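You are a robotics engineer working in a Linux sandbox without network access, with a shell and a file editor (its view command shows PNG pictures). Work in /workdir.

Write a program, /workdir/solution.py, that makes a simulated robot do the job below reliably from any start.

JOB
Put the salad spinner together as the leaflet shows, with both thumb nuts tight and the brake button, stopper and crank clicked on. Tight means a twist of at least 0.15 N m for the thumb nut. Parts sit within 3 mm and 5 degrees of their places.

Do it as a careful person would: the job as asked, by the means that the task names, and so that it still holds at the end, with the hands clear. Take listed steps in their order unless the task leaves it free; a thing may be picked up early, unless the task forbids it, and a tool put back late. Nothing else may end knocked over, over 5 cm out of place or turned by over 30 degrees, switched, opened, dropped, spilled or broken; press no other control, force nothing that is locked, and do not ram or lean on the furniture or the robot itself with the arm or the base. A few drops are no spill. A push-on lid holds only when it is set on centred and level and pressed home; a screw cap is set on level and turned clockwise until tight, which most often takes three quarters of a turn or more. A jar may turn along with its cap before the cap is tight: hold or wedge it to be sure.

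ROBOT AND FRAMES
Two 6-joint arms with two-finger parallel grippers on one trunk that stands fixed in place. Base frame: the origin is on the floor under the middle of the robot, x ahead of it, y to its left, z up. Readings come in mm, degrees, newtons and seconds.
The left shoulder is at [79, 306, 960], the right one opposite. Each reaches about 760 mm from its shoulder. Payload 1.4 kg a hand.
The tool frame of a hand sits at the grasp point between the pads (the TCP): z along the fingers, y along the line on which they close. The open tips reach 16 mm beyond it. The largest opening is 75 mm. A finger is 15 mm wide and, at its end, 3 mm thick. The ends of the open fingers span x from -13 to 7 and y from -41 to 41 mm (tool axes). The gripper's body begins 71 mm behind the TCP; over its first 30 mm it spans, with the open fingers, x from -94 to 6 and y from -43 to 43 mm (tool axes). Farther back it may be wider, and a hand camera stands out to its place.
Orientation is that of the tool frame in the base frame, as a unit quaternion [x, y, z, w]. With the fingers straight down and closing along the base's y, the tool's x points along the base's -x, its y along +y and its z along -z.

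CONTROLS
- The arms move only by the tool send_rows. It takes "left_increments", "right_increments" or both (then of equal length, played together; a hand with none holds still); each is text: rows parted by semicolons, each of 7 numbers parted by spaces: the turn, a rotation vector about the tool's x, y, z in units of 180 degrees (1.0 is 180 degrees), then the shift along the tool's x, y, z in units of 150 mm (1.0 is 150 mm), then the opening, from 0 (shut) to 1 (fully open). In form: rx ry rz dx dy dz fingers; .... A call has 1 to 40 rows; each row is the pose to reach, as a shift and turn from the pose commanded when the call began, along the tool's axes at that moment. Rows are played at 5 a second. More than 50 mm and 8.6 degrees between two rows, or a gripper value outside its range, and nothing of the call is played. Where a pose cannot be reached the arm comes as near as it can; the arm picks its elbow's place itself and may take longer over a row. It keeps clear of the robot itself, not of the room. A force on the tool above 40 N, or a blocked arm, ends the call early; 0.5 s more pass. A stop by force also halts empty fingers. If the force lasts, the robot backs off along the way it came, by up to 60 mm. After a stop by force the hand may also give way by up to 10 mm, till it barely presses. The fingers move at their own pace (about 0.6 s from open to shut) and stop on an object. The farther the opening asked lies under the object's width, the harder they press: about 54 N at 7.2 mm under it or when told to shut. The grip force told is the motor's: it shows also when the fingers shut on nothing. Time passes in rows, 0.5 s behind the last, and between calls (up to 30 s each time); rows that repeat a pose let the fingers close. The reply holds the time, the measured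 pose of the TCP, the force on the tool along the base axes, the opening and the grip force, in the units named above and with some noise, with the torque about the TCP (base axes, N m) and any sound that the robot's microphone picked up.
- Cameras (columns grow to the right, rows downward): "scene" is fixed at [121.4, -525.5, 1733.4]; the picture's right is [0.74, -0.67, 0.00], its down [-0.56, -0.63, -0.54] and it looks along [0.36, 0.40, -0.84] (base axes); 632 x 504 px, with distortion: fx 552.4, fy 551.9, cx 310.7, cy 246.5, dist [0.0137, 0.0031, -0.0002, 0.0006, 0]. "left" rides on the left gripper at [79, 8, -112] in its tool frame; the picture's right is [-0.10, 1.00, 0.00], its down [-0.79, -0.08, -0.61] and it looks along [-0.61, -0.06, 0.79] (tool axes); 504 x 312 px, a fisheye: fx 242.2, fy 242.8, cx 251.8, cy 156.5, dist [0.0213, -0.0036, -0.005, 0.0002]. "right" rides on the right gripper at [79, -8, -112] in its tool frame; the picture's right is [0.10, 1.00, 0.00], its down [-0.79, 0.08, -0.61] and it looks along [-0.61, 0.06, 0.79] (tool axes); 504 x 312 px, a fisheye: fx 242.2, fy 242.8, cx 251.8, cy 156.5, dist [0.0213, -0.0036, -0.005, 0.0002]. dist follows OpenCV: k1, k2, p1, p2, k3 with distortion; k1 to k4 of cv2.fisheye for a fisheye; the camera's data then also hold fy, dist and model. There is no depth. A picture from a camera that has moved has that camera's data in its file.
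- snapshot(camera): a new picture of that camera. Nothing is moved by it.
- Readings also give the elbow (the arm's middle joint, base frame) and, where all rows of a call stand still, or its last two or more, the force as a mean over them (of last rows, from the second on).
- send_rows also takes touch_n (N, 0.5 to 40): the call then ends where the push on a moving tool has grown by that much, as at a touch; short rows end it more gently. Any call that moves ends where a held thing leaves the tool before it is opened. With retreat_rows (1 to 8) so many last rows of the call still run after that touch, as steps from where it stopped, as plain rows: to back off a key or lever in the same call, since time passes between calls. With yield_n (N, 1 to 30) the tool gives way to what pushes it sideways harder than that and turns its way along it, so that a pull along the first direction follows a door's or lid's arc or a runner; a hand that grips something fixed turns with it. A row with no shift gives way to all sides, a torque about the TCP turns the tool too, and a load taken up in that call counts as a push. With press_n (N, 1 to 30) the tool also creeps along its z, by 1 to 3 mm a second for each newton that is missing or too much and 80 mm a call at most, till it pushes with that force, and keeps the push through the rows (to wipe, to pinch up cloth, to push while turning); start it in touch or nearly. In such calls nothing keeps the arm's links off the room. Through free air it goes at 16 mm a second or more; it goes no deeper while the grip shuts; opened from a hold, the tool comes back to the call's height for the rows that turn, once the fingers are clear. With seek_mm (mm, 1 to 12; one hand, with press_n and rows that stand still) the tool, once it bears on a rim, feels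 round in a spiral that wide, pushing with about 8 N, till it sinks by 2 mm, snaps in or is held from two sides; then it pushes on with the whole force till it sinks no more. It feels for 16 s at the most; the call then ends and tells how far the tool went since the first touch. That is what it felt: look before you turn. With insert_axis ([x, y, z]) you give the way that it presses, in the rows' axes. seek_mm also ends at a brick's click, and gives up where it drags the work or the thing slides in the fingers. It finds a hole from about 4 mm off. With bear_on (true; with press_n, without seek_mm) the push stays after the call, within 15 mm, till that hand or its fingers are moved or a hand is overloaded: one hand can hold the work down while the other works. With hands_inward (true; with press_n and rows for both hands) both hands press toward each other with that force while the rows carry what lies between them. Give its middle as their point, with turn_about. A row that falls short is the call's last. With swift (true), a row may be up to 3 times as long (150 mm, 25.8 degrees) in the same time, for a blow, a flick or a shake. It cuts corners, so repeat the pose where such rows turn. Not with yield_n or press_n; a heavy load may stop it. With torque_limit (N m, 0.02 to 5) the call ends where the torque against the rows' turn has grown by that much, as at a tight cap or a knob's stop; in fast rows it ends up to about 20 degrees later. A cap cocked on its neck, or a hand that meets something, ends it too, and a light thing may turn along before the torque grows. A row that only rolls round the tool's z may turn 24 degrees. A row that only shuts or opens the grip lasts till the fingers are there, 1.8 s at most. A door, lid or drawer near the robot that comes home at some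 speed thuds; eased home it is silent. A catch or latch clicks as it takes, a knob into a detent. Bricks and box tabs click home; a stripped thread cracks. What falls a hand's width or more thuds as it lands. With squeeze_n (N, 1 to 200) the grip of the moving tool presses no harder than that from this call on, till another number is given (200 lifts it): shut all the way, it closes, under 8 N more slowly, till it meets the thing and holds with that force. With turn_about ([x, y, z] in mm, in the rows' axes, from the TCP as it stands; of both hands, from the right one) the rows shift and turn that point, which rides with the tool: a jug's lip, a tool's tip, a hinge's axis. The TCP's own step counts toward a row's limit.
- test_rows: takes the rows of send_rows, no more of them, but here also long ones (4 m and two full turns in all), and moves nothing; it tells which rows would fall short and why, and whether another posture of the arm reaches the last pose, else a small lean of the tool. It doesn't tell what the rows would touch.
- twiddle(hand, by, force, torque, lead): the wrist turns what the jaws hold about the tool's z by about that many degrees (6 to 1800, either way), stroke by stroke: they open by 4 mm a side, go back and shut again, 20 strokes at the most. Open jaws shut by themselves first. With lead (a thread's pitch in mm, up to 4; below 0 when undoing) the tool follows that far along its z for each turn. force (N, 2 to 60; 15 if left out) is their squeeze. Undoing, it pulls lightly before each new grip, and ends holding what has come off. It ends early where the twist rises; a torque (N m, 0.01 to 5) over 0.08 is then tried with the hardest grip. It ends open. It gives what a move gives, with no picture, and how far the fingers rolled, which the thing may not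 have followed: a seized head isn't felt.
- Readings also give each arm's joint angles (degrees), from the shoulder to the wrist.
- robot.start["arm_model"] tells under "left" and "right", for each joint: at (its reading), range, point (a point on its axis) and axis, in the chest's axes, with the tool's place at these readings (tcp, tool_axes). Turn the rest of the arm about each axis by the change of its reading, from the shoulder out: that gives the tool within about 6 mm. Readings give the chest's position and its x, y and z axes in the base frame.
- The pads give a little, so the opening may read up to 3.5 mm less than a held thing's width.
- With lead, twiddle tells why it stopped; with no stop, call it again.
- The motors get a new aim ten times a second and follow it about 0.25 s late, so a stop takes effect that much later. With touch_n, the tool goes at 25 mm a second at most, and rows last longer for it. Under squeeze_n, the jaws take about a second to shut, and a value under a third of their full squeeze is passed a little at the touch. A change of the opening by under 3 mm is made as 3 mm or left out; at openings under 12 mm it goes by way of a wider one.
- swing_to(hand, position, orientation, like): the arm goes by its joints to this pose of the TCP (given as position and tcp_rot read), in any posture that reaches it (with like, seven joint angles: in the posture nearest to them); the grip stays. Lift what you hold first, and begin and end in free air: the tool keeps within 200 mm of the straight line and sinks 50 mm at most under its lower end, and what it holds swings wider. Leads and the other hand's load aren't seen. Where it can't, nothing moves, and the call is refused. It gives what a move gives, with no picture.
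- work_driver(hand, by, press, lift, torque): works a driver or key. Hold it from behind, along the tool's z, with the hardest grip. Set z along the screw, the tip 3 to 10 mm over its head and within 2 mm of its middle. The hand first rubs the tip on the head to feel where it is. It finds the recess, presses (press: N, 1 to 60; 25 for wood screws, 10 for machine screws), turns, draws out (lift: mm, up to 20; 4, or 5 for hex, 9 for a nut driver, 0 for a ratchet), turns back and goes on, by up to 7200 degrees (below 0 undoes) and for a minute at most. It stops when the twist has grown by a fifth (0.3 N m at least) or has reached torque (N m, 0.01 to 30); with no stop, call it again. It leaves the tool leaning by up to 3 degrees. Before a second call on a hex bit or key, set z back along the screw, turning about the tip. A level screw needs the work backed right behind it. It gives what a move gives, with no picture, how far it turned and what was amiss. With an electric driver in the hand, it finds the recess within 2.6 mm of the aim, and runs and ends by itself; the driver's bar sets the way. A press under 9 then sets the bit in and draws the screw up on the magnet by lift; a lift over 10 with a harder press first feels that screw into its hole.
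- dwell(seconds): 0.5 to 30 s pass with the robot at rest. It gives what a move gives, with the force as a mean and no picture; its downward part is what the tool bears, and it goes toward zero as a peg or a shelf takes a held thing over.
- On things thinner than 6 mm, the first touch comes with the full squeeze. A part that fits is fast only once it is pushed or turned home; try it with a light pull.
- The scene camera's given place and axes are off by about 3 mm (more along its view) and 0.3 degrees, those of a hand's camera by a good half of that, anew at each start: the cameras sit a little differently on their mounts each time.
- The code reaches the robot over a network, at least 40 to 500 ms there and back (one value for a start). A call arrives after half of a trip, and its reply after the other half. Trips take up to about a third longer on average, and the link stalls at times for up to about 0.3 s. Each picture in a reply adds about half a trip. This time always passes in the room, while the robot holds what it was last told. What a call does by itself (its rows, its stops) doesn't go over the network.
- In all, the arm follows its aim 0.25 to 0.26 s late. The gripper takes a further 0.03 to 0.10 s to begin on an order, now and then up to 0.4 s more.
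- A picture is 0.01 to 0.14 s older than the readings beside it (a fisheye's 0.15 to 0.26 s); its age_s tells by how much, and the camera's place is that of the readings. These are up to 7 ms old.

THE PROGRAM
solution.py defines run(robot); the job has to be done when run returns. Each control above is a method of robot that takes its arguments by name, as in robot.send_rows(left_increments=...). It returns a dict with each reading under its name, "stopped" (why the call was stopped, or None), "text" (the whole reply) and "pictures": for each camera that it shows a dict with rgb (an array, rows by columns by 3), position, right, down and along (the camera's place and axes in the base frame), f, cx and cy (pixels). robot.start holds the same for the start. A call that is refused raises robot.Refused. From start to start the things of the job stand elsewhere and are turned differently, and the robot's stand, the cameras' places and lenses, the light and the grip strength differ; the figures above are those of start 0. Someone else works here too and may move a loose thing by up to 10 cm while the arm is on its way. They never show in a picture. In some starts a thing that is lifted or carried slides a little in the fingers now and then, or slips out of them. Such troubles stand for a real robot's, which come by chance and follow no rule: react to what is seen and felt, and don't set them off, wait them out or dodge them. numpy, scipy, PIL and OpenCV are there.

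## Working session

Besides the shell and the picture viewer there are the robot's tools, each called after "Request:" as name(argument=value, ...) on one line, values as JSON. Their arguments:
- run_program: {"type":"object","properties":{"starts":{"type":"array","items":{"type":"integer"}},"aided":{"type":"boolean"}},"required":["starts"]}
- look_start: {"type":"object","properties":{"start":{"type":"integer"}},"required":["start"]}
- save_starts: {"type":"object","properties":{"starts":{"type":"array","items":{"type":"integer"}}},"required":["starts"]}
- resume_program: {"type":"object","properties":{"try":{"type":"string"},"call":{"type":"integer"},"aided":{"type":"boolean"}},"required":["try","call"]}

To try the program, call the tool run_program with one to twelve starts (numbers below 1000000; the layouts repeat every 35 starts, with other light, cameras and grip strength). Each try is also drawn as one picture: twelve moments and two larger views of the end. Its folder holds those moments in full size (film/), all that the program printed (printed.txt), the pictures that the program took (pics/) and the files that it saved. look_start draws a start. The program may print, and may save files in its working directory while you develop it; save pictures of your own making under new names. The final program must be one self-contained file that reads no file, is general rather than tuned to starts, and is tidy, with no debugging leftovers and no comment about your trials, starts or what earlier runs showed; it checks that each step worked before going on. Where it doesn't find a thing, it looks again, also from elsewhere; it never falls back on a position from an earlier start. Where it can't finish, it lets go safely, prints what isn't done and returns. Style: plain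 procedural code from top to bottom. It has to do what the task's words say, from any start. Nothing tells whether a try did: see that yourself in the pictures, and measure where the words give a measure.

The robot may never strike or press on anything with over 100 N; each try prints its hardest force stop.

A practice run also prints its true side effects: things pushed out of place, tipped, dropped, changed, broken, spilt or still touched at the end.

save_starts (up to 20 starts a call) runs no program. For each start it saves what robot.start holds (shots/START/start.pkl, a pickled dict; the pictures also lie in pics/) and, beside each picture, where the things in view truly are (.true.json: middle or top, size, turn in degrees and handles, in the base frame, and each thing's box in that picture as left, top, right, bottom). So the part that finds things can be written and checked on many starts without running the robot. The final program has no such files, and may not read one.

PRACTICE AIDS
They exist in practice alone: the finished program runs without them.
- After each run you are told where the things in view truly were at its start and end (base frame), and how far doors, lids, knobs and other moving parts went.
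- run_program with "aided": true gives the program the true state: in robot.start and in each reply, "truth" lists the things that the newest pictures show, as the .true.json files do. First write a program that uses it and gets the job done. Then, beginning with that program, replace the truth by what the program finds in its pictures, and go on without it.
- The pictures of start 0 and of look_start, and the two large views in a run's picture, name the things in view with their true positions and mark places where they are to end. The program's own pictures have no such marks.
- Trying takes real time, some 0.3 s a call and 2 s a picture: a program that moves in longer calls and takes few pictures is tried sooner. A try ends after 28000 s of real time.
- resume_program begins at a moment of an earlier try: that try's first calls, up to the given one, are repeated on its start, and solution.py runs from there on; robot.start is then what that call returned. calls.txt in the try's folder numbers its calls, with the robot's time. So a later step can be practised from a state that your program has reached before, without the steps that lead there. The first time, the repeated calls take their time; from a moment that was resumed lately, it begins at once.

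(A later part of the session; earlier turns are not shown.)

```bash
cd /workdir/dev; cat f.py; cat v.py
```

```text
# ---------------------------------------------------------------- colours and edges

# Each colour is a stretch in the plane of log(red / green) and log(blue / green), from glossy to deep, and so wide.
COLOURS = {
    "green": ((-0.36, -0.34), (-1.3, -1.2), 0.16), "lime": ((-0.16, -0.6), (-0.3, -1.7), 0.13),
    "yellow": ((0.1, -0.72), (0.2, -1.9), 0.11), "orange": ((0.42, -0.76), (0.65, -1.6), 0.14),
    "red": ((0.75, -0.12), (1.7, -0.5), 0.2), "blue": ((-0.2, 0.25), (-1.0, 0.8), 0.14),
    "white": ((0.0, 0.0), (0.01, -0.04), 0.11), "black": ((0.04, 0.0), (-0.25, -0.25), 0.13),
    "grey": ((0.0, 0.0), (0.01, -0.04), 0.11),
}


def balanced(rgb):
    """The picture with the gripper's grey made neutral and the bright areas brought to one level."""
    image = rgb.astype(np.float32)
    grey = image[272:304, 190:320].mean((0, 1)) + 20.0
    image *= grey.mean() / grey
    return image * (180.0 / max(60.0, float(np.percentile(image[:240, 30:474].max(2), 85))))


def likeness(colour, rgb):
    """From 0 to 1: how much balanced pixels look like the colour."""
    logs = np.log(np.maximum(rgb, 0) + 8.0)
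    start, end, width = (np.array(value) for value in COLOURS[colour])
    offset, way = np.stack([logs[..., 0] - logs[..., 1], logs[..., 2] - logs[..., 1]], -1) - start, end - start
    offset -= np.clip(offset @ way / (way @ way), 0, 1)[..., None] * way
    match = np.exp(-np.sum(offset ** 2, -1) / (2 * width ** 2))
    if colour == "white":
        match *= np.clip((rgb.max(-1) - 55.0) / 35.0, 0, 1)
    if colour == "black":
        match = np.maximum(match * np.clip((115.0 - rgb.max(-1)) / 35.0, 0, 1), np.clip((38.0 - rgb.max(-1)) / 12.0, 0, 1))
    return match


def grey_specks(image):
    """From 0 to 1: how much greyer a small spot is than the coloured ground around it; a dark spot counts for more."""
    logs = np.log(cv2.GaussianBlur(image, (0, 0), 0.6) + 8.0)
    tones = np.dstack([np.linalg.norm(logs[..., ::2] - logs[..., 1:2], axis=2), logs[..., 1] - 2])
    tint, light = (cv2.medianBlur(np.clip(70 * tones[..., k], 0, 255).astype(np.uint8), 41) / 70.0 for k in (0, 1))
    specks = np.clip((tint - tones[..., 0]) / np.maximum(tint, 0.3) * np.clip(2.2 + 12 * (light - tones[..., 1]), 2.2, 6), 0, 1)
    for step, size in ((cv2.MORPH_CLOSE, 7), (cv2.MORPH_OPEN, 5)):
        specks = cv2.morphologyEx(specks, step, cv2.getStructuringElement(cv2.MORPH_ELLIPSE, (size, size)))
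    return specks


def sample(image, pixels):
    pixels = pixels.astype(np.float32)
    return cv2.remap(image, pixels[..., 0], pixels[..., 1], cv2.INTER_CUBIC, borderMode=cv2.BORDER_REPLICATE)


def find_edges(image, edges, reach):
    """How far along its normal the picture's edge lies from each model edge point, and a weight for it."""
    steps = np.arange(-reach - 3.0, reach + 3.25, 0.5)
    profile = sample(image, edges["pixel"][:, None] + steps[:, None] * edges["normal"][:, None])
    slope = np.linalg.norm(profile[:, 7:-5] - profile[:, 5:-7], axis=2)
    before, after = (np.linalg.norm(profile[:, a:len(steps) - 12 + a] - profile[:, a - 2:len(steps) - 14 + a], axis=2) for a in (6, 8))
    steps = steps[6:-6]
    trust = np.ones_like(slope)
    for colour in set(edges["colour"][~edges["crease"]]):
        rows = (edges["colour"] == colour) & ~edges["crease"]
        match = likeness(colour, profile[rows])
        level = profile[rows].max(2)
        darker = np.clip(3.5 - 5 * level[:, 9:-3] / (level[:, 3:-9] + 1), 0, 1) * (colour == "green")
        outside = np.minimum(match[:, 11:-1], match[:, 9:-3]) * (1 - darker)
        trust[rows] = np.clip(np.max([match[:, :-12], match[:, 1:-11], match[:, 3:-9]], 0) - outside, 0, 1)
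    trust[edges["crease"]] = np.abs(steps) <= (2.0 if reach <= 3 else -1.0)
    score = np.minimum(slope, 30.0) * trust * (slope >= before) * (slope > after) * (1 - 0.4 * np.abs(steps) / reach)
    rows, best = np.arange(len(score)), score.argmax(1)
    peak, low, high = slope[rows, best], before[rows, best], after[rows, best]
    offset = steps[best] + 0.25 * (high - low) / np.maximum(2 * peak - low - high, 1e-6)
    weight = np.clip((peak - 4.0) / 10.0, 0, 1) * np.clip(2 * trust[rows, best] - 0.4, 0, 1) * (score[rows, best] > 0)
    return np.where(weight > 0, offset, 0.0), weight


def find_wire(specks, edges, reach):
    """The same for a coil: its whole outline is shifted to where it best encloses a grey speck."""
    steps = np.arange(-reach, reach + 0.1, reach / 8)
    shifts = np.array([(x, y) for x in steps for y in steps])
    inner, outer = (np.mean([sample(specks, shifts[:, None] + edges["pixel"] + step * edges["normal"]) for step in band], 0)
                    for band in ((-0.5, -1.5, -2.5), (1.0, 2.0, 3.0)))
    score = (inner - outer).mean(1)
    share = np.exp((score - score.max()) / 0.02)
    return edges["normal"] @ (share @ shifts / share.sum()), np.clip((inner - outer)[score.argmax()] * 1.5 - 0.2, 0, 1)


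def fit(view, solids, place, spread, reaches, others):
    """Fits a model to the picture's edges.

    place(x) gives its pose in the camera's axes, and spread how far each x may lie from zero.
    Returns x, its covariance, from 0 to 1 how much of the model's edges was found, and which of its key edges were.
    """
    picture, spread = view["picture"], np.asarray(spread, float)
    x = np.zeros(len(spread))
    for reach in reaches:
        edges = visible_edges(picture, solids, place(x), others + view["hand"])
        if len(edges["pixel"]) < 8:
            return x, np.diag(spread ** 2), 0.0, np.zeros(0)
        wire = solids[0]["colour"] == "wire"
        offset, weights = find_wire(colour_map(view, "wire"), edges, reach) if wire else find_edges(view["image"], edges, reach)
        target = edges["pixel"] + offset[:, None] * edges["normal"]

        def misfit(x):
            return np.sum((project(picture, apply(place(x), edges["point"])) - target) * edges["normal"], 1)

        error = misfit(x)
        slopes = np.column_stack([(misfit(x + 0.01 * unit) - error) / 0.01 for unit in np.eye(len(x))])
        step = np.zeros(len(x))
        for scale in (0.6, 0.35, 0.25, 0.25):
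            trust = weights / (1 + ((error + slopes @ step) / (scale * reach)) ** 2) ** 2 / (0.3 * reach) ** 2
            information = slopes.T @ (slopes * trust[:, None]) + np.diag(spread ** -2)
            step = -np.linalg.solve(information, slopes.T @ (trust * error) + x / spread ** 2)
        x = x + step
    agree = (np.abs(misfit(x)) < 1.0) & (weights > 0.2)
    share = np.minimum(1.0, 20.0 / np.maximum(np.bincount(edges["source"][:, 0]), 1))[edges["source"][:, 0]]
    view["matches"] = [(edges, target, weights)]  #D
    key = np.array(["k" in piece["edges"] for piece in solids])[edges["source"][:, 0]]
    return x, np.linalg.inv(information), float(share @ agree / (share.sum() + 2)), agree[key]


# ---------------------------------------------------------------- looking

def camera_mount(side):
    u, _, vt = np.linalg.svd([[side * 0.0975, -0.7868, -0.6094], [0.9952, side * 0.077, side * 0.06], [0, -0.6123, 0.7906]])
    return pose([79.0, -7.9 * side, -112.3], u @ vt)


MOUNT = {"left": camera_mount(-1), "right": camera_mount(1)}


def true_mount(hand, errors=None):
    return nudged(np.eye(4), (ARMS[hand]["errors"] if errors is None else errors)[6:12]) @ MOUNT[hand]


def pose_view(view):
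    """Sets the view's camera and the gripper in front of it by what is known of the arm's errors."""
    hand = view["side"]
    view["tool"] = true_tool(hand, view["joints"])
    view["camera"] = view["tool"] @ true_mount(hand)
    tool = inverse(true_mount(hand))
    view["hand"] = [(FINGERS[s], tool @ pose([0, s * view["gap"] / 2, 0])) for s in (-1, 1)] + [(PALM, tool)]
    return view


def look(robot, hand):
    picture = robot.snapshot(camera=hand)["pictures"][hand]
    joints = solve_joints(hand, camera_pose(picture) @ inverse(MOUNT[hand]))
    return pose_view({"picture": picture, "image": balanced(picture["rgb"]), "side": hand, "gap": finger_gap(hand),
                      "joints": read_joints(hand) if np.isnan(joints).any() else joints})


def pixel_lines(view):
    """For each pixel: its sight line in the base's axes, and whether the gripper leaves it free."""
    if "free" not in view:
        height, width = view["image"].shape[:2]
        view["lines"] = sight_lines(view["picture"], np.stack(np.meshgrid(np.arange(width), np.arange(height)), -1))
        coarse = view["lines"][1::3, 1::3]
        hidden = (first_hits(view["hand"], coarse.reshape(-1, 3))[2] >= 0).reshape(coarse.shape[:2])
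        hidden = cv2.resize(ndimage.binary_dilation(hidden).astype(np.uint8), (width, height), interpolation=cv2.INTER_NEAREST)
        view["free"] = (hidden == 0) & (view["lines"][..., 2] > 0.5)
    return view["lines"] @ view["camera"][:3, :3].T, view["free"]


def colour_map(view, colour):
    if colour not in view:
        smooth = cv2.GaussianBlur(view["image"], (0, 0), 0.8)
        values = grey_specks(view["image"]) if colour == "wire" else np.max([likeness(name, smooth) for name in colour.split()], 0)
        view[colour] = values.astype(np.float32)
    return view[colour]


def map_at(view, values, points):
    """A map of the picture, read at points of the room; zero outside the picture."""
    pixels = project(view["picture"], apply(inverse(view["camera"]), points))
    return ndimage.map_coordinates(values, [pixels[..., 1], pixels[..., 0]], order=1)


def patches(view, colour, height):
    """Patches of a colour: where each would lie at that height, and its area as the camera faces it."""
    lines, free = pixel_lines(view)
    mask = (colour_map(view, colour) > 0.5) & free & (lines[..., 2] < -0.3)
    labels, count = ndimage.label(mask)
    reach = (height - view["camera"][2, 3]) / lines[mask][:, 2]
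    points, areas = view["camera"][:3, 3] + reach[:, None] * lines[mask], (reach / view["picture"]["f"]) ** 2
    total = np.bincount(labels[mask], areas, count + 1)[1:]
    middles = np.column_stack([np.bincount(labels[mask], areas * points[:, k], count + 1)[1:] for k in range(3)])
    return list(zip(middles / np.maximum(total, 1e-9)[:, None], total))


def white_feet(view, height):
    """Where the basket's foot may be at that height if its white runs into the background: by where the white ends in front."""
    points = GRID[::2, ::2] * (1, 1, 0) + UP * height
    ways = (view["camera"][:3, 3] - points) * (1, 1, 0)
    ways = np.array([ways @ rot("z", turn) for turn in range(-75, 76, 15)]) / np.linalg.norm(ways, axis=2, keepdims=True)
    white = cv2.GaussianBlur(colour_map(view, "white"), (0, 0), 2)
    inside, outside = (np.mean([map_at(view, white, points + ways * radius) for radius in radii], (0, 1)) for radii in ((15, 35, 50), (70, 80)))
    scores = (inside - outside) * (map_at(view, pixel_lines(view)[1].astype(float), points + ways * 80).mean(0) > 0.7)
    peaks = (scores == ndimage.maximum_filter(scores, 9)) & (scores > 0.4)
    return points[peaks][np.argsort(-scores[peaks])[:3]]


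def hiding(view, name, guess):
    """The other things that may hide the named one at guess, with their poses in the camera's axes."""
    eye, held = inverse(view["camera"]), ARMS[view["side"]]["held"]
    inside = name in THINGS and "bowl" in THINGS and apart(THINGS[name], THINGS["bowl"]) < 80
    along = eye @ guess @ inverse(THINGS[name]) if name in ASSEMBLY and name in THINGS else eye
    others = [(FORK if other == "bowl" and inside else PARTS[other]["bulk"], (along if other in ASSEMBLY else eye) @ T)
              for other, T in THINGS.items() if other != name and not (name == "lid" and other in JOINED)]
    return others + ([(PARTS[held["name"]]["bulk"], eye @ view["tool"] @ held["place"])] if held else [])


def leeway(view, name, guess, shift):
    """How far a fit may take a thing from its guess."""
    turn = 8 if PARTS[name]["marker"] or 40 < tilt_of(guess) < 170 else 0.01
    if not ARMS[view["side"]]["calibrated"]:
        return [25, 25, 20, 5, 5, 1.5 * turn]
    return [shift, shift] + ([4.0, 1.0, 1.0] if name in LARGE else [0.01] * 3) + [turn]


def sighting(view, name, guess, shift, reaches):
    """Fits one thing near a guess: its pose, the covariance of that, and how well the picture bears it out."""
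    eye = inverse(view["camera"])
    solids = sum(JOINED.values() if name == "lid" else [], PARTS[name]["solids"])
    spread = leeway(view, name, guess, shift)
    x, covariance, quality, key = fit(view, solids, lambda x: eye @ nudged(guess, x), spread, reaches, hiding(view, name, guess))
    if len(key) >= 12 and key.mean() < 0.35:
        quality = 0.0
    if name == "bowl" and key.sum() < 8:
        x[5] = 0.0
    return {"pose": nudged(guess, x), "covariance": covariance, "quality": quality, "key": key, "view": view, "name": name}


def turned_guesses(view, name, point):
    """The likeliest poses of a thing whose patch of colour lies at point."""
    model = PARTS[name]
    if not model["marker"]:
        return [pose(point - model["seed"])]
    colour, spots = model["marker"]
    slack = np.linspace(-16, 16, 9) * (name in LARGE) * (0.5 if name == "bowl" and ARMS[view["side"]]["calibrated"] else 1)
    shifts = np.array([(x, y, 0) for x in slack for y in slack])
    turns = np.arange(0, 360, 4)
    points = np.array([(spots - model["seed"]) @ rot("z", turn).T for turn in turns])[:, None] + shifts[None, :, None] + point
    scores = map_at(view, colour_map(view, colour), points).mean(2)
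    beside = round(600 / np.linalg.norm(spots - model["seed"], axis=1).mean())
    scores -= 0.4 * (np.roll(scores, beside, 0) + np.roll(scores, -beside, 0))
    scores *= 1 - np.linalg.norm(shifts, axis=1) / 80
    best = scores.max(1)
    peaks = np.flatnonzero((best == ndimage.maximum_filter1d(best, 11, mode="wrap")) & (best > max(0.3, 0.6 * best.max())))
    return [pose(point + shifts[scores[k].argmax()], rot("z", turns[k])) @ pose(-model["seed"])
            for k in sorted(peaks, key=lambda k: -best[k])[:3]]


def at_height(view, point, height):
    """Where the sight line through a point meets a height."""
    line = point - view["camera"][:3, 3]
    return point + line * (height - point[2]) / line[2]


def fallen_guesses(view, name, point):
    """The poses that a fall may have left a part in, if its patch of colour lies on the sight line through point."""
    guesses = []
    for tilt in PARTS[name]["falls"]:
        rise = middle_of(name, resting(name, np.zeros(3), tilt, 0))[2]
        under = at_height(view, point, THINGS["lid"][2, 3] + rise) - UP * rise if "lid" in ASSEMBLY else point
        if not on_lid(under):
            under = at_height(view, point, ground_height(point) + rise) - UP * rise
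        turns = range(0, 360, 20)
        if tilt % 180 == 0 and not PARTS[name]["marker"]:
            turns = [bearing(point - view["camera"][:3, 3]) + CHANCE.uniform(-40, 40)]
        guesses += [resting(name, under, tilt, turn) for turn in turns]
    return guesses


def stands_free(name, point):
    """Whether a thing could stand at point: on the table, a tray or the fitted lid, and not where another thing is."""
    others = [other for other in THINGS if other != name and not (name in ASSEMBLY and other in ASSEMBLY)
              and not (on_lid(point) and other in ASSEMBLY and other in LARGE)]
    return (170 < point[0] < 800 and (not GROUND or name in LARGE or ground_at("known", point))
            and all(math.dist(point[:2], middle_of(other, THINGS[other])[:2]) > PARTS[other]["radius"] for other in others))


def search_picture(view, name):
    """All sightings of a thing that a picture offers, the best first."""
    model, eye, found = PARTS[name], view["camera"][:3, 3], []
    levels = np.array([THINGS[name][2, 3]] * 2 if name in ASSEMBLY[1:] else model["levels"]) + model["seed"][2]
    loose = "front" in GROUND and name not in ASSEMBLY and len(model["falls"]) > 1

    def plausible(middle):
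        size = area / model["area"] * (math.dist(middle, eye) / math.dist(point, eye)) ** 2
        return 0.35 < size < 2.0 and math.dist(middle, eye) < (560 if name in LARGE else 420) and stands_free(name, middle)

    spots = patches(view, model["colour"], levels[0])
    if GROUND and name in LARGE and model["colour"] == "white":
        spots += [(foot + UP * 36, model["area"]) for foot in white_feet(view, levels[0] - 36)]
    for point, area in spots:
        if area > 0.3 * model["area"]:
            middle = at_height(view, point, levels[1]) if GROUND and not ground_at("tray", point) else point
            guesses = turned_guesses(view, name, middle) if plausible(middle) else []
            if loose:
                guesses += [guess for guess in fallen_guesses(view, name, point) if plausible(middle_of(name, guess))]
            for guess in guesses:
                seen = sighting(view, name, guess, 12, (20, 14, 9, 5, 3, 2, 2) if name in LARGE else (6, 4, 3, 2, 2))
                if seen["quality"] > 0.6 and (name != "bowl" or seen["key"].sum() >= max(12, 0.5 * len(seen["key"]))):
                    found.append(seen)
    return sorted(found, key=lambda seen: -seen["quality"])


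def marker_shows(seen):
    if not PARTS[seen["name"]]["marker"] or seen["name"] in ASSEMBLY:
        return True
    colour, spots = PARTS[seen["name"]]["marker"]
    return map_at(seen["view"], colour_map(seen["view"], colour), apply(seen["pose"], spots)).mean() > 0.3


def sight(view, name):
    """A sighting of a thing: where it was, else anywhere in the picture. None where it doesn't show."""
    found = []
    if name in THINGS:
        reaches = (10, 6, 3, 2, 2) if ARMS[view["side"]]["calibrated"] else (20, 14, 9, 5, 3, 2, 2)
        found.append(sighting(view, name, THINGS[name], 6, reaches))
        least = 0.65 if name in LARGE and apart(found[0]["pose"], THINGS[name]) > 5 else 0.5
        if found[0]["quality"] > least and marker_shows(found[0]):
            return found[0]
    found += search_picture(view, name)
    return max((seen for seen in found if seen["quality"] > 0.6), key=lambda seen: seen["quality"], default=None)


# ---------------------------------------------------------------- finding the arms' errors

def placed(seen, errors=None):
    """Where a sighting puts its thing, given the arm's errors."""
    hand = seen["view"]["side"]
    return true_tool(hand, seen["view"]["joints"], errors) @ true_mount(hand, errors) @ seen["in camera"]


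def spells_of_rest(sightings, jump):
    """Groups the sightings of each thing by its spells of rest: it has rested between two that one hand made at the same place."""
    groups = []
    for name in sorted({seen["name"] for seen in sightings}):
        row, starts, latest = [seen for seen in sightings if seen["name"] == name], [], {}
        for k, seen in enumerate(row):
            before, latest[seen["view"]["side"]] = latest.get(seen["view"]["side"]), k
            if before is None or apart(placed(seen), placed(row[before])) > jump:
                starts.append(k)
            else:
                starts = [start for start in starts if start <= before]
        groups += [row[start:end] for start, end in zip(starts, starts[1:] + [len(row)])]
    return groups


def calibrate(sightings):
    """Finds the errors of both arms from sightings of large things that stand level at known heights."""
    for jump, scale in ((math.inf, 8.0), (40.0, 5.0), (14.0, 3.0), (10.0, 3.0)):
        groups = spells_of_rest(sightings, jump)
        errors = np.r_[ARMS["left"]["errors"], ARMS["right"]["errors"], np.zeros(3 * len(groups))]
        firmness = np.r_[ERROR_SPREAD, ERROR_SPREAD, np.full(3 * len(groups), 100.0)] ** -2
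        information, gradient = np.diag(firmness), firmness * errors
        for k, group in enumerate(groups):
            name, poses = group[0]["name"], [placed(seen) for seen in group]
            THINGS[name] = upright(pose(np.median([T[:3, 3] for T in poses], 0), np.median([T[:3, :3] for T in poses], 0)),
                                   PARTS[name]["levels"][0])
            for seen, T in zip(group, poses):
                hand, kept = seen["view"]["side"], 6 if PARTS[name]["marker"] else 5
                noise = seen["covariance"] + np.diag([0.7, 0.7, 0.7, 0.15, 0.15, 0.15]) ** 2
                whiten = np.linalg.inv(np.linalg.cholesky(noise[:kept, :kept]))
                slopes, first = np.zeros((6, len(errors))), 0 if hand == "left" else 16
                slopes[:, first:first + 16] = np.column_stack(
                    [difference(placed(seen, ARMS[hand]["errors"] + 0.01 * unit), T) / 0.01 for unit in np.eye(16)])
                slopes[[0, 1, 5], 32 + 3 * k + np.arange(3)] = -1
                error, slopes = whiten @ difference(T, THINGS[name])[:kept], whiten @ slopes[:kept]
                seen["misfit"] = np.linalg.norm(error)
                trust = 1 / (1 + (seen["misfit"] / scale) ** 2)
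                information, gradient = information + trust * slopes.T @ slopes, gradient + trust * slopes.T @ error
        errors = errors - np.linalg.solve(information, gradient)
        ARMS["left"]["errors"], ARMS["right"]["errors"] = errors[:16], errors[16:32]
```

```bash
cd /workdir/dev; cat m.py; cat g.py; cat mk.sh fin.sh r1.py top.py ed.py; cat dbg.py
```

```text
# ---------------------------------------------------------------- moving the arms

FRICTION = np.array([0.35, 1.45, 1.0, 0.7, 0.6, 0.6])
STIFFNESS = np.radians([80.0, 80.0, 80.0, 10.0, 10.0, 10.0])
SHAKE, WRIST = FRICTION * [1, 1, 1, -1, 1, -1], np.array([0, 0, 0, 1, 1, 1])
CRUISE = TABLE + 185.0
HAND_CORNERS = [(x, side * y, z) for side in (-1, 1) for x, y, z in ((10, 62, -71), (-94, 62, -71), (110, 35, -88), (110, 35, -130))]

# An arm's errors: six joint offsets, the shift and turn of its camera, the shoulder's give, and the shift of its
# TCP in a middle posture, where the offsets act by these levers.
ERROR_SPREAD = np.r_[1.0, 1.0, 1.2, [2.7] * 3, [1.6] * 3, [0.2] * 3, 0.05, [2.5] * 3]
LEVERS = jacobian("left", solve_joints("left", pose([400, 300, 850], DOWN)))[:3]
ARMS = {}


class Trouble(Exception):
    """A step went otherwise than planned."""


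def new_arm(reply, hand):
    return {"errors": np.zeros(16), "calibrated": False, "sag": np.array([0, 0.17, 0.17, 0, 0, 0]), "reply": reply,
            "command": joints_of(reply, hand), "stopped": False, "opening": 1.0, "heard": "", "held": None}


def joint_errors(errors, q):
    load = 8.4 * np.sin(np.radians(q[..., 1:2])) + 3.5 * np.sin(np.radians(q[..., 1:2] + q[..., 2:3] + 76)) - 6.0
    return errors[:6] + (0.06 + errors[12]) * load * np.eye(6)[1]


def true_tool(hand, q, errors=None):
    errors = ARMS[hand]["errors"] if errors is None else errors
    return shifted(forward(hand, q + joint_errors(errors, q)), errors[13:] - LEVERS @ errors[:6])


def readings_at(hand, T):
    """The joint readings that truly put the TCP at a pose, or at each of an array of poses; NaN near a joint's limit."""
    errors = ARMS[hand]["errors"]
    q = solve_joints(hand, shifted(T, LEVERS @ errors[:6] - errors[13:]))
    q = q - joint_errors(errors, q)
    return np.where(np.all((q > JOINT_LOW + 2) & (q < JOINT_HIGH - 2) & (q[..., 2:3] > -66), -1, keepdims=True), q, np.nan)


def joints_for(hand, T):
    """The joint readings for a pose of the TCP, or None if it is out of reach or near the robot's own body."""
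    q = readings_at(hand, T)
    if np.isnan(q[0]) or (T[0, 3] < 240 and T[2, 3] < 880):
        return None
    corners = apply(forward(hand, q), HAND_CORNERS)
    if np.any((corners[:, 0] < 172) & (corners[:, 2] < 860)) or np.hypot(*(corners - ARM_BASE[hand])[:, :2].T).min() < 85:
        return None
    return q


def read_joints(hand):
    """The joint readings, refined by the finer reading of the TCP's position."""
    reply = ARMS[hand]["reply"]
    q = joints_of(reply, hand)
    levers = jacobian(hand, q)[:3]
    return q + levers.T @ np.linalg.solve(levers @ levers.T + 10 * np.eye(3), reply[hand + "_position"] - forward(hand, q)[:3, 3])


def aim(hand):
    return true_tool(hand, ARMS[hand]["command"])


def rows_text(steps, opening):
    return "; ".join(" ".join("%.7f" % v for v in (*turn_vector(D[:3, :3]) / 180, *D[:3, 3] / 150, opening)) for D in steps)


def play(robot, hand, rows):
    """Runs the arm through rows of joint angles."""
    arm = ARMS[hand]
    fine = [arm["command"]]
    for q in rows:
        step = difference(forward(hand, q), forward(hand, fine[-1]))
        count = int(max(np.linalg.norm(step[:3]) / 49, np.linalg.norm(step[3:]) / 8.4)) + 1
        fine += list(np.linspace(fine[-1], q, count + 1)[1:])
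    for first in range(1, len(fine), 40):
        origin, batch = inverse(forward(hand, arm["command"])), fine[first:first + 40]
        text = rows_text([origin @ forward(hand, q) for q in batch], arm["opening"])
        arm["reply"] = robot.send_rows(**{hand + "_increments": text})
        arm["command"] = batch[-1]
        arm["heard"] += str(arm["reply"].get("heard") or "")
        robot.note(cmd=arm["command"], hand=hand)  #D
        if arm["reply"]["stopped"] or "out of reach" in arm["reply"]["text"]:
            arm["command"], arm["stopped"] = read_joints(hand), True
            raise Trouble("the %s arm was stopped: %s" % (hand, arm["reply"]["stopped"] or "out of reach"))


def swing(robot, hand, q):
    """Goes to joint angles from any commanded pose."""
    T = forward(hand, q)
    ARMS[hand]["reply"] = reply = robot.swing_to(hand=hand, position=T[:3, 3].tolist(),
                                                 orientation=Rotation.from_matrix(T[:3, :3]).as_quat().tolist())
    ARMS[hand]["command"], ARMS[hand]["stopped"] = q, bool(reply["stopped"])
    if reply["stopped"]:
        ARMS[hand]["command"] = read_joints(hand)
        raise Trouble("the %s arm was stopped: %s" % (hand, reply["stopped"]))


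def straight(hand, A, B):
    """Joint angles along the straight way from one pose of the TCP to another."""
    step = difference(B, A)
    count = int(max(np.linalg.norm(step[:3]) / 15, np.linalg.norm(step[3:]) / 5)) + 1
    way = [joints_for(hand, nudged(A, step * (k + 1) / count)) for k in range(count)]
    if way[-1] is None:
        raise Trouble("the %s arm can't reach its aim" % hand)
    return [q for q in way if q is not None]


def paced(hand, way, pace=32.0):
    """Rows along a way of joint angles that starts at the commanded ones, easing in and out."""
    way = np.array([ARMS[hand]["command"]] + list(way))
    steps = [difference(forward(hand, b), forward(hand, a)) for a, b in zip(way, way[1:])]
    marks = np.cumsum([0] + [1e-6 + max(np.linalg.norm(s[:3]), 5 * np.linalg.norm(s[3:])) / pace for s in steps])
    count = int(marks[-1]) + 3
    speed = np.minimum(np.minimum(np.arange(1, count + 1), np.arange(count, 0, -1)), 3)
    return [np.array([np.interp(s, marks, angles) for angles in way.T]) for s in np.cumsum(speed) / speed.sum() * marks[-1]]


def raised(hand, T, height):
    """T brought up to a height; drawn toward the arm's base and tilted outward as far as the reach there asks for."""
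    T = shifted(T, UP * max(0.0, height - T[2, 3]))
    inward, sideways, _ = rot("z", bearing(ARM_BASE[hand] - T[:3, 3])).T
    return next((P for P in (nudged(T, k * np.r_[5 * inward, 1.2 * sideways]) for k in range(30)) if joints_for(hand, P) is not None), T)


def way_up(hand, T, height):
    """Joint angles from T up to a height, as straight and as far as the arm's reach allows."""
    levels = np.linspace(T[2, 3], height, int((height - T[2, 3]) / 12) + 2)[1:] if height > T[2, 3] else []
    return [q for q in (joints_for(hand, raised(hand, T, level)) for level in levels) if q is not None]


def way_over(hand, T, height):
    """Up to a height, across, and down to T."""
    rise = [ARMS[hand]["command"]] + way_up(hand, aim(hand), height)
    fall = way_up(hand, T, height)[::-1] + straight(hand, T, T)
    least = min(true_tool(hand, q)[2, 3] for q in (rise[-1], fall[0])) - 15
    across = [([q] + way_up(hand, true_tool(hand, q), least))[-1] for q in np.linspace(rise[-1], fall[0], 9)[1:]]
    return rise[1:] + across + fall[1:]


def leading(hand, rows):
    """The rows with each joint led by its friction, so that the arm doesn't trail them."""
    steps = np.diff([ARMS[hand]["command"]] + rows, axis=0)
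    lead, led = np.zeros(6), []
    for q, step in zip(rows, steps):
        lead = np.clip(lead + 4 * step, -0.85 * FRICTION, 0.85 * FRICTION)
        led.append(q + lead)
    return led + led[-1:] + rows[-1:]


def settling(q, joints=1, size=1.6, count=12):
    """Rows that shake the joints ever less about q, so that friction leaves them close to it."""
    sizes = np.linspace(size, 0.7, count) * (-1) ** np.arange(count)
    return [q + SHAKE * joints * sizes[0] / 2] + [q + SHAKE * joints * size for size in np.repeat(sizes, 2)[1:]] + [q]


def travel(robot, hand, T, height=CRUISE):
    play(robot, hand, leading(hand, paced(hand, way_over(hand, T, height))))


def move(robot, hand, T, pace=20.0):
    play(robot, hand, leading(hand, paced(hand, straight(hand, aim(hand), T), pace)))


def arrive(robot, hand, goal, tolerance=1.3):
    """Settles the arm on joint angles that it is near to."""
    arm = ARMS[hand]
    for attempt in range(6):
        play(robot, hand, settling(goal - arm["sag"], size=1.5, count=10))
        miss = read_joints(hand) - goal
        arm["sag"] = arm["sag"] + miss * [0.3, 0.6, 0.6, 0.3, 0.3, 0.3]
        print('    arrive',(jacobian(hand, goal)[:3] @ miss).round(1))  #D
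        if np.linalg.norm(jacobian(hand, goal)[:3] @ miss * [1, 1, 0.7]) < tolerance * max(1, attempt):
            break


def finger_gap(hand):
    return ARMS[hand]["reply"][hand + "_finger_gap"]


def set_fingers(robot, hand, width, rows=4):
    ARMS[hand]["opening"] = min(1.0, width / 75.0)
    play(robot, hand, [ARMS[hand]["command"]] * rows)


def lift(robot, hand, height, pace=10.0):
    way = way_up(hand, aim(hand), aim(hand)[2, 3] + height)
    if way:
        play(robot, hand, leading(hand, paced(hand, way, pace)))


def rest_pose(hand):
    return pose([270.0, ARM_BASE[hand][1] * 1.25, TABLE + 250], DOWN)


# ---------------------------------------------------------------- choosing poses

def surface_points(corners, spacing):
    """Points along all lines between the corners of a convex piece that lie on its surface."""
    corners = np.array(corners, float)
    pairs = {tuple(sorted((face[k], face[k - 1]))) for face in ConvexHull(corners).simplices for k in range(3)}
    return np.vstack([np.linspace(corners[a], corners[b], int(np.linalg.norm(corners[a] - corners[b]) / spacing) + 2) for a, b in pairs])


FINGER_POINTS = np.vstack([
    surface_points([(7, 0, 16), (7, 3, 16), (-4, 0, 16), (-4, 3, 16), (9, 0, -4), (9, 7, -4), (-24, 0, -4), (-24, 5, -4)], 5),
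    surface_points([(9, 0, -4), (9, 7, -4), (-24, 0, -4), (10, 24, -53), (10, 24, -70), (-94, 0, -70), (-94, 12, -70)], 12)])
BODY_POINTS = np.vstack([surface_points([(x, y, z) for x in (-94, 10) for y in (-46, 46) for z in (-71, -130)], 15),
                         surface_points([(x, y, z) for x in (10, 105) for y in (-30, 30) for z in (-92, -135)], 15),
                         surface_points([(x, y, z) for x in (-84, -4) for y in (-40, 40) for z in (-130, -260)], 25)])


def clearance(T, width, ignored=()):
    """How far the hand at T, opened so wide, stays from all known things; its upper parts count as 8 mm nearer."""
    finger = FINGER_POINTS + (0, width / 2, 0)
    points = np.vstack([finger, finger * (1, -1, 1), BODY_POINTS])
    margins = np.clip(-points[:, 2] / 6, 0, 8)
    points = apply(T, points)
    least = min(30.0, (points[:, 2] - margins)[margins > 0].min() - TRAY)
    for name, place in THINGS.items():
        if name not in ignored:
            local = apply(inverse(place), points)
            for piece in PARTS[name]["bulk"]:
                near = np.all((local > piece["corners"].min(0) - 38) & (local < piece["corners"].max(0) + 38), 1)
                if near.any():
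                    least = min(least, ((local[near] @ piece["normals"].T - piece["offsets"]).max(1) - margins[near]).min())
    return least


def strain(hand, T):
    """For a pose or an array of poses: a cost that grows as the arm nears its limits, and is infinite beyond them."""
    q = readings_at(hand, T)
    room = np.minimum(q - JOINT_LOW, JOINT_HIGH - q)
    cost = (np.maximum(0, -35 - q[..., 2]) / 10) ** 2 + np.sum((np.maximum(0, 20 - room) / 8) ** 2, -1)
    cost = cost + (np.maximum(0, 265 - T[..., 0, 3]) / 5) ** 2 * (T[..., 2, 3] < 880)
    cost = np.where((T[..., 2, :3] @ np.transpose(HAND_CORNERS)).min(-1) + T[..., 2, 3] < TABLE, math.inf, cost)
    return np.nan_to_num(cost + (q[..., 4] / 40) ** 2 + (q[..., 5] / 90) ** 2, nan=math.inf, posinf=math.inf)


def in_plain_view(eye, point, ignored):
    line = (point - eye) / np.linalg.norm(point - eye)
    scene = [(PARTS[name]["bulk"], shifted(T, -eye)) for name, T in THINGS.items() if name not in ignored]
    return first_hits(scene, line[None])[0][0] > np.linalg.norm(point - eye) - 25


def viewpoint(hand, point, turn=0.0, tilt=10.0, distance=220.0, ignored=()):
    """A pose of the hand that shows point above the fingers: turned so far from the arm's own way, if it can be."""
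    ahead, poses, costs = bearing(point - ARM_BASE[hand]), [], []
    for more_turn in (0, -15, 15, -30, 30, -50, 50, -75, 75):
        for lean in range(-10, 45, 10):
            axes = hand_axes(ahead + turn + more_turn, lean)
            for rise in (15, 21, 27):
                for farther in (0, 30, 60, 100, 150):
                    poses.append(pose(point - axes @ (rot("y", -rise) @ UP * (distance + farther) + MOUNT[hand][:3, 3]), axes))
                    costs.append((more_turn / 15) ** 2 + ((lean - tilt) / 12) ** 2 + ((rise - 19) / 6) ** 2 + (farther / 35) ** 2)
    for k in np.argsort(costs + strain(hand, np.array(poses)) / 2):
        T = poses[k]
        if T[0, 3] > 190 and T[2, 3] > TABLE + 55 and joints_for(hand, T) is not None:
            if clearance(T, 75) > 18 and in_plain_view((T @ MOUNT[hand])[:3, 3], point, ignored):
                return T
    raise Trouble("the %s hand finds no place to look from" % hand)


def other_hand(hand):
    return "left" if hand == "right" else "right"


def park(robot, hand):
    if np.linalg.norm((aim(hand) - rest_pose(hand))[:3, 3]) > 40:
        travel(robot, hand, rest_pose(hand))


def go(robot, hand, T):
    """Travels to T by the lowest way that is clear, with the other hand out of the way."""
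    park(robot, other_hand(hand))
    height = CRUISE + (50 if T[2, 2] > -0.6 else 0)
    if ARMS[hand]["held"] is None and apart(aim(hand), T) < 150:
        width, least = 75 * ARMS[hand]["opening"], min(aim(hand)[2, 3], T[2, 3])
        needed = min(15.0, clearance(aim(hand), width) - 1, clearance(T, width) - 1)
        height = next((level for level in np.arange(least, CRUISE, 35.0)
                       if all(clearance(true_tool(hand, q), width) > needed for q in way_over(hand, T, level))), CRUISE)
    travel(robot, hand, T, height)
#!/bin/bash
# usage: mk.sh files... ; concatenates dev sources into solution.py
cd /workdir/dev; cat k.py c.py s.py f.py p.py m.py v.py g.py h.py j*.py dbg.py "$@" > ../solution.py; python3 -m py_compile ../solution.py
#!/bin/bash
# builds the final, debug-free solution.py
cd /workdir/dev; cat top.py k.py c.py s.py f.py p.py m.py v.py g.py h.py j*.py | grep -v '#D$' > ../solution.py; python3 -m py_compile ../solution.py; wc ../solution.py
def run(robot):
    robot = resume(robot) if 'STATE' in globals() else Rec(robot)
    try:
        if 'STATE' not in globals(): ARMS.update({hand: new_arm(robot.start, hand) for hand in ARM_BASE})
        for k,(text,*step) in enumerate(job_steps()):
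            if k<DONE.get('n',0): continue
            if not persist(robot,*step): persist(robot,clear_hands); raise Trouble(text)
            if k==1: versus(robot)
            DONE['n']=k+1; robot.mark(text.split('the ')[1]+'T'*text.startswith('tight'))
            if text==globals().get('LAST'): break
        persist(robot,clear_hands)
        print('all done; troubles:',[l[:70] for l in OUT if 'trouble:' in l][:5])
    except Exception as e:
        print(traceback.format_exc()[-1500:]); print('FAILED',repr(e))
    finish(robot)
"""Puts the salad spinner together.

The hand cameras find the parts by their colours and measure them by fitting solid models to their edges. Sightings
of the large parts calibrate both arms first. Each part is then gripped, measured in the hand, lined up over its
place, worked home and checked; a step that goes wrong is begun afresh.
"""
def sub(f,a,b,n=1):
    s=open(f).read(); assert s.count(a)>=1,(f,a); open(f,'w').write(s.replace(a,b) if n==0 else s.replace(a,b,n))
def between(f,a,b,new):
    s=open(f).read(); i=s.index(a); j=s.index(b,i) if b else len(s); open(f,'w').write(s[:i]+new+s[j:])
import pickle, time, copy, traceback, base64, zlib
np.set_printoptions(precision=2, suppress=True, linewidth=200, legacy='1.25')
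class Rec:
    """development wrapper: logs every call"""
    def __init__(s,robot):
        s.r=robot; s.Refused=robot.Refused; s.start=robot.start; s.log=[dict(name='start',args={},reply=robot.start)]; s.truth={}; s.take(robot.start)
    def take(s,rep):
        if rep.get('pictures') and 'truth' in rep: TRUTH[0]=rep['truth']
        for t in rep.get('truth',[]):
            n=t['name']
            if n=='thumb nut':
                old=[k for k in ('nutA','nutB') if k in s.truth]
                d=[np.linalg.norm(np.array(s.truth[k]['centre'])-t['centre']) for k in old]
                n=old[int(np.argmin(d))] if old and (len(old)==2 or min(d)<30) else ('nutA','nutB')[len(old)]
            s.truth[n]=t
    def __getattr__(s,n):
        f=getattr(s.r,n)
        def g(**k):
            rep=f(**k); s.log.append(dict(name=n,args=k,reply=rep))
            if n=='snapshot' and k['camera']=='scene': rep['pictures']={'x':0}
            elif n=='snapshot': s.log[-1]['pre']=copy.deepcopy(dict(THINGS=THINGS,ASSEMBLY=ASSEMBLY,held=ARMS[k['camera']]['held'],stack=[x.name for x in traceback.extract_stack()[-6:-2]]))
            s.take(rep); CALL[0]=len(s.log)-1+s.log[0].get('first',0)
            if rep.get('stopped') or rep.get('heard'): print('  !!',rep.get('stopped'),rep.get('heard'))
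            return rep
        return g
    def note(s,**k): s.log[-1].setdefault('note',{}).update(k)
    def mark(s,tag):
        s.note(state=copy.deepcopy({k:globals()[k] for k in STATE_NAMES}),tag=tag,truth=copy.deepcopy(s.truth)); print('==',tag,'call',len(s.log)-1+s.log[0].get('first',0),'t',max((a['reply'] or {}).get('time',0) for a in ARMS.values()))
    def save(s):
        if not getattr(builtins,'REPLAY',False): pickle.dump(s.log,open('log.pkl','wb'))
STATE_NAMES=['ARMS','THINGS','GROUND','ASSEMBLY','DONE','CLICKED','TRIED','JOINED']; DONE={}; TRUTH=[[]]
DEBUG=[]
def robot_debug(view,name,quality):
    if DEBUG: DEBUG[0](view,name,quality)
TRUE_NAMES={'bowl':'spinner bowl','basket':'spinner basket','lid':'spinner lid','pinion':'yellow pinion','idler gear':'blue idler gear','drive gear':'white drive gear','cover':'gear cover','spring':'brake spring','crank':'crank wheel','button':'brake button','stopper':'rinse stopper','left tray':'first spinner tray','right tray':'second spinner tray'}
CENTRES={'bowl':(0,-6.3,0),'lid':(0,-6.3,-11),'cover':(27,0,0)}
def versus(robot,names=None):
    out=[]
    for n,T in THINGS.items():
        if names and n not in names: continue
        c=apply(T,CENTRES.get(n,(0,0,0)))
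        C=[robot.truth[k] for k in ([TRUE_NAMES[n]] if n in TRUE_NAMES else ['nutA','nutB']) if k in robot.truth]
        if not C: out.append(n+' ?'); continue
        t=min(C,key=lambda t:np.linalg.norm(np.array(t['centre'])-c))
        out.append('%s %s%s'%(n,(c-np.r_[t['centre'][:2],t['foot_top_z'][0]]).round(1),' y%.1f'%wrap(bearing(T[:3,0])-t.get('yaw',0)) if PARTS[n]['marker'] or 'tray' in n else ''))
    print('vs truth:','; '.join(out))
import builtins,sys
OUT=[]; CALL=[0]
def print(*a,**k):
    OUT.append('%4d '%CALL[0]+' '.join(str(x) for x in a).replace('array','').replace("'",''))
    if getattr(builtins,'ECHO',False): builtins.print(*a)
def finish(robot):
    robot.save()
    if not getattr(builtins,'REPLAY',False): open('out.txt','w').write('\n'.join(OUT)+'\n')
    builtins.print(OUT[-1][-400:])

def resume(robot):
    robot=Rec(robot); S=pickle.loads(zlib.decompress(base64.b64decode(STATE)))
    for k in STATE_NAMES: globals()[k].clear(); (globals()[k].extend if k=='ASSEMBLY' else globals()[k].update)(S.get(k,{}))
    if 'basket' not in THINGS and 'cover' in THINGS: PARTS['bowl'].update(FILLED_BOWL)
    robot.log[0]['first']=S['FIRST']; robot.truth=S['TRUTH']; robot.take(robot.start)
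    return robot
def tell(robot,*names):
    for n in names:
        t=robot.truth.get(TRUE_NAMES.get(n,n))
        if t: print('  true',n,t['centre'],'yaw',t.get('yaw'),'tilt',t.get('tilt'),t['foot_top_z'])

def true_of(name,near=None):
    C=[t for t in TRUTH[0] if t['name']==TRUE_NAMES.get(name,'thumb nut') and 'centre' in t]
    if not C: return None
    t=C[0] if near is None else min(C,key=lambda t:np.linalg.norm(np.array(t['centre'])-near))
    R=rot('z',t.get('yaw') or 0); c=np.array(CENTRES.get(name,(0,0,0)),float)
    return pose(np.r_[t['centre'][:2],t['centre'][2]-HALF[name]],R)@pose(-c),t
HALF={'bowl':50.5,'basket':47.5,'lid':14,'pinion':5,'idler gear':5,'drive gear':16,'cover':9,'spring':13,'first nut':14,'second nut':14,'crank':17.5,'button':10.5,'stopper':10}
def error(name,T):
    r=true_of(name,T[:3,3])
    if r is None: return ''
    return 'E[%.1f %.1f %.1f y%.0f t%.0f]'%(*(T-r[0])[:3,3],wrap(bearing(T[:3,0])-bearing(r[0][:3,0])) if PARTS[name]['marker'] or name in('pinion','basket') else 0,r[1].get('tilt') or 0)
def relative(name):
    b=true_of(SEATS[name]['base']); r=b and true_of(name,apply(b[0],SEATS[name]['poses'][0][:3,3]))
    if not r: return ''
    D=inverse(b[0])@r[0]
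    return 'R[%.1f %.1f %.1f y%.0f t%.0f]'%(*(D[:3,3]-SEATS[name]['poses'][0][:3,3]),bearing(D[:3,0]),r[1].get('tilt') or 0)
```

```bash
cd /workdir; ls runs | tail -30; cat runs/04[56]_*/out.txt 2>/dev/null | grep '!!' | cut -c6- | sort | uniq -c | sort -rn | head; ls runs/046_start254; grep -h "insert .* nut" runs/04[0156]_*/out.txt | awk '{print $NF}' | sort -n | tr '\n' ' '; cat dev/res.py
```

```text
044_start226
044_start227
044_start228
044_start229
044_start230
044_start231
045_start232
045_start233
045_start234
045_start235
045_start236
045_start237
045_start238
045_start239
045_start240
045_start241
045_start242
045_start243
046_start244
046_start245
046_start246
046_start247
046_start248
046_start249
046_start250
046_start251
046_start252
046_start253
046_start254
046_start255
     60   !! None snap
      1   !! stopped in row 6 (right hand): the held thing left the tool; the commanded pose is now the measured one None
      1   !! None thud
calls.txt
film
film.png
log.pkl
out.txt
pics
printed.txt
solution.py
-8.3 -7.3 -6.1 -4.5 -4.3 -3.1 -3.1 -2.8 -2.8 -2.6 -2.5 -2.4 -2.4 -2.2 -2.1 -2.1 -2.1 -2.1 -1.9 -1.7 -1.7 -1.7 -1.6 -1.4 -1.4 -1.4 -1.4 -1.4 -1.4 -1.3 -1.3 -1.3 -1.3 -1.3 -1.3 -1.2 -1.2 -1.2 -1.1 -1.1 -1.1 -1.1 -1.0 -1.0 -1.0 -0.9 -0.9 -0.9 -0.9 -0.8 -0.8 -0.8 -0.8 -0.7 -0.7 -0.7 -0.7 -0.6 -0.6 -0.5 -0.4 -0.4 -0.4 -0.3 -0.3 -0.3 -0.3 -0.2 -0.2 -0.1 -0.1 -0.1 -0.0 0.1 0.1 0.2 0.2 0.2 0.3 0.4 0.5 0.5 0.6 0.6 0.6 0.6 0.6 0.7 0.8 1.1 1.1 1.3 1.4 4.1 4.5 4.6 4.9 """res.py RUN TAG : writes st.py holding the state marked TAG in that run, prints the call number"""
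import sys,glob,pickle,zlib,base64
d=glob.glob('/workdir/runs/'+sys.argv[1]+'*')[0]
L=pickle.load(open(d+'/log.pkl','rb'))
for i,e in enumerate(L):
    n=e.get('note',{})
    if n.get('tag')==sys.argv[2]:
        S=n['state']; first=L[0].get('first',0)
        for a in S['ARMS'].values(): a['reply']={k:v for k,v in a['reply'].items() if k not in('pictures','truth','text')}
        S['FIRST']=first+i; S['TRUTH']=n.get('truth',{})
        open('/workdir/dev/st.py','w').write('STATE=%r\n'%base64.b64encode(zlib.compress(pickle.dumps(S))))
        print(d.split('/')[-1],'call',first+i)
```

```bash
cd /workdir; grep -n "==" runs/046_start255/out.txt | tail -8; grep -n "==" runs/046_start254/out.txt | tail -4; awk '/== cover/{f=1} f' runs/046_start254/out.txt | head -50 | cut -c1-190
```

```text
89: 161 == lid call 161 t 414.1
117: 196 == pinion call 196 t 501.6
153: 243 == idler gear call 243 t 620.0
181: 276 == drive gear call 276 t 702.2
248: 355 == cover call 355 t 928.2
276: 394 == first nut call 394 t 1034.4
428: 586 == first nutT call 586 t 1558.1
456: 625 == second nut call 625 t 1659.3
181: 292 == drive gear call 292 t 762.7
211: 330 == cover call 330 t 870.9
233: 358 == first nut call 358 t 937.1
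375: 540 == first nutT call 540 t 1428.5
 330 == cover call 330 t 870.9
 332   look first nut right (q0.89, ([ 2.6,  2.3, -0. , -0. , -0. , -0. ]), E[3.3 -0.3 -0.0 y0 t0])
 332 plan first nut right cost 0.0 grip [ 0.  0. 18.] q [-40.  42.   4. -50.   1.   1.] [ 50.  34.  -7. -30.   1.  -1.] tilt 0
 334   pick look first nut q0.70 [-2.1 -0.1  0.   0.   0.   0. ] E[1.2 -0.3 -0.0 y0 t0]
 336   pick look first nut q0.71 [ 0.6 -0.2  0.   0.   0.  -0. ] E[2.0 -0.6 -0.6 y0 t0]
 337     off [ 1.36 -0.3 ] [-5.9  0.7  0.4  0.1]
 338     off [ 0.25 -0.7 ] [-5.8  0.6  0.7 -0. ]
 339   lowered 1 [-0.3 -0.1  0.9 -0.  -0.1 -0.1] [-1.1, 0.4, 0.6]
 342   held first nut q0.75  [-0.3  0.4 -0.2 -0.2  0.3  0. ] gap 23.4 E[2.1 -0.6 -0.1 y0 t1]
 344   held first nut q0.85  [-0.2 -0.1 -0.1 -0.8  0.   0. ] gap 23.4 E[2.4 -0.5 -2.8 y0 t0]
 344   base lid (q0.76, ([ 0.4, -1.2,  0.6,  0.2, -0.1,  0.2]), E[0.2 -1.9 0.0 y-0 t0])
 346   held first nut q0.64  [ 0.3  0.   0.1  0.1 -0.2 -0. ] gap 23.4 E[1.8 -1.5 -2.1 y0 t0]
 346   base lid (q0.76, ([-0.4, -0.2,  0.4,  0.2,  0.1, -0.1]), E[-0.2 -2.1 0.4 y-1 t0])
 348     arrive [-0.3  0.4 -0.6]
 348     off [ 0.27 -0.57] [-6.1 -0.8  0.5 -0. ]
 350   lowered 2 [-1.2 -0.8 -4.9 -0.5  0.7  0. ] [-0.3, -0.8, 3.3]
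 351     press 0 0.1 [-1.8 -1.8  1.1 -0.1  0.1  0. ] F [0.0, 0.0, -0.4] 
 352     press 2 1.1 [-1.2 -1.5  0.4 -0.1  0.1 -0.1] F [-0.7, -0.7, -0.1] 
 353     press 3 0.0 [-0.1  0.8 -0.7  0.3  0.  -0.1] F [0.2, 1.5, 1.6] 
 353   insert first nut try 0 0 0 height -0.7
 358   base lid (q0.74, ([-0.6,  1.6, -1. ,  0.4, -0.2,  0.2]), E[-0.8 -0.6 -0.4 y-0 t0])
 358   check first nut right q0.40 [-0.3 -0.9 -0.   0.  -0.  -0. ] R[0.3 0.3 -1.0 y-27 t0]
 358 == first nut call 358 t 937.1
 360   base lid (q0.75, ([-0.2, -1.6, -0.5,  1. ,  0.3, -0.1]), E[-0.9 -2.2 -0.8 y-0 t0])
 360   stroke right tilt 2 180 R[0.3 0.3 -1.0 y-27 t0]
 362     arrive [-1.   0.6  1.2]
 364     turn 25 M [-0.27, 0.44, 0.05] F [0.5, 1.5, 11.4] lag 1.2
 365     turn 50 M [-0.18, 0.43, 0.03] F [1.2, 0.8, 12.7] lag 1.4
 366     turn 75 M [0.07, 0.32, 0.08] F [0.9, -0.3, 12.0] lag 1.1
 367     turn 100 M [0.12, 0.14, 0.06] F [1.4, -0.1, 14.6] lag 0.9
 368     turn 125 M [-0.05, -0.02, 0.05] F [1.1, 1.2, 11.6] lag 0.7
 369     turn 150 M [-0.14, 0.03, 0.03] F [1.4, 1.9, 11.5] lag 0.6
 370     turn 175 M [-0.15, 0.05, 0.1] F [1.4, 1.5, 11.3] lag 0.6
 371     turn 180 M [-0.33, 0.29, 0.06] F [2.7, 3.7, 12.4] lag 0.2
 375   base lid (q0.78, ([-0.3, -0.7, -0. ,  0.9,  0.5,  0.2]), E[-0.2 -3.0 -0.1 y-0 t0])
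 375   stroke right tilt 2 180 R[-0.1 -0.6 -2.0 y153 t0]
 376     arrive [ 0.5 -0.9 -0.6]
 378     turn 25 M [-0.12, 0.22, 0.02] F [0.8, 0.0, 11.2] lag 1.5
 379     turn 50 M [-0.1, 0.43, 0.09] F [0.9, 0.2, 11.8] lag 1.2
 380     turn 75 M [-0.03, 0.31, 0.04] F [1.1, 0.6, 10.0] lag 1.1
 381     turn 100 M [0.15, 0.14, 0.0] F [-0.1, 0.0, 13.1] lag 1.1
 382     turn 125 M [0.11, 0.06, 0.03] F [0.6, 1.5, 11.4] lag 0.9
 383     turn 150 M [-0.11, 0.11, 0.09] F [2.1, 2.0, 11.2] lag 0.5
 384     turn 175 M [-0.11, 0.11, 0.06] F [1.3, 1.9, 10.9] lag 0.6
 385     turn 180 M [-0.35, 0.25, 0.05] F [1.9, 3.8, 10.5] lag 0.4
 389   base lid (q0.78, ([-0.8, -0.4, -0.7,  1. ,  0.5,  0.4]), E[-1.0 -3.4 0.1 y0 t0])
 389   stroke right tilt 2 180 R[-0.1 -0.6 -2.0 y-27 t0]
 390     arrive [ 0.5 -0.3 -0.3]
 392     turn 25 M [-0.08, 0.17, 0.01] F [0.6, 0.5, 10.7] lag 1.4
 393     turn 50 M [-0.09, 0.41, 0.04] F [0.2, 0.2, 10.4] lag 1.3
```

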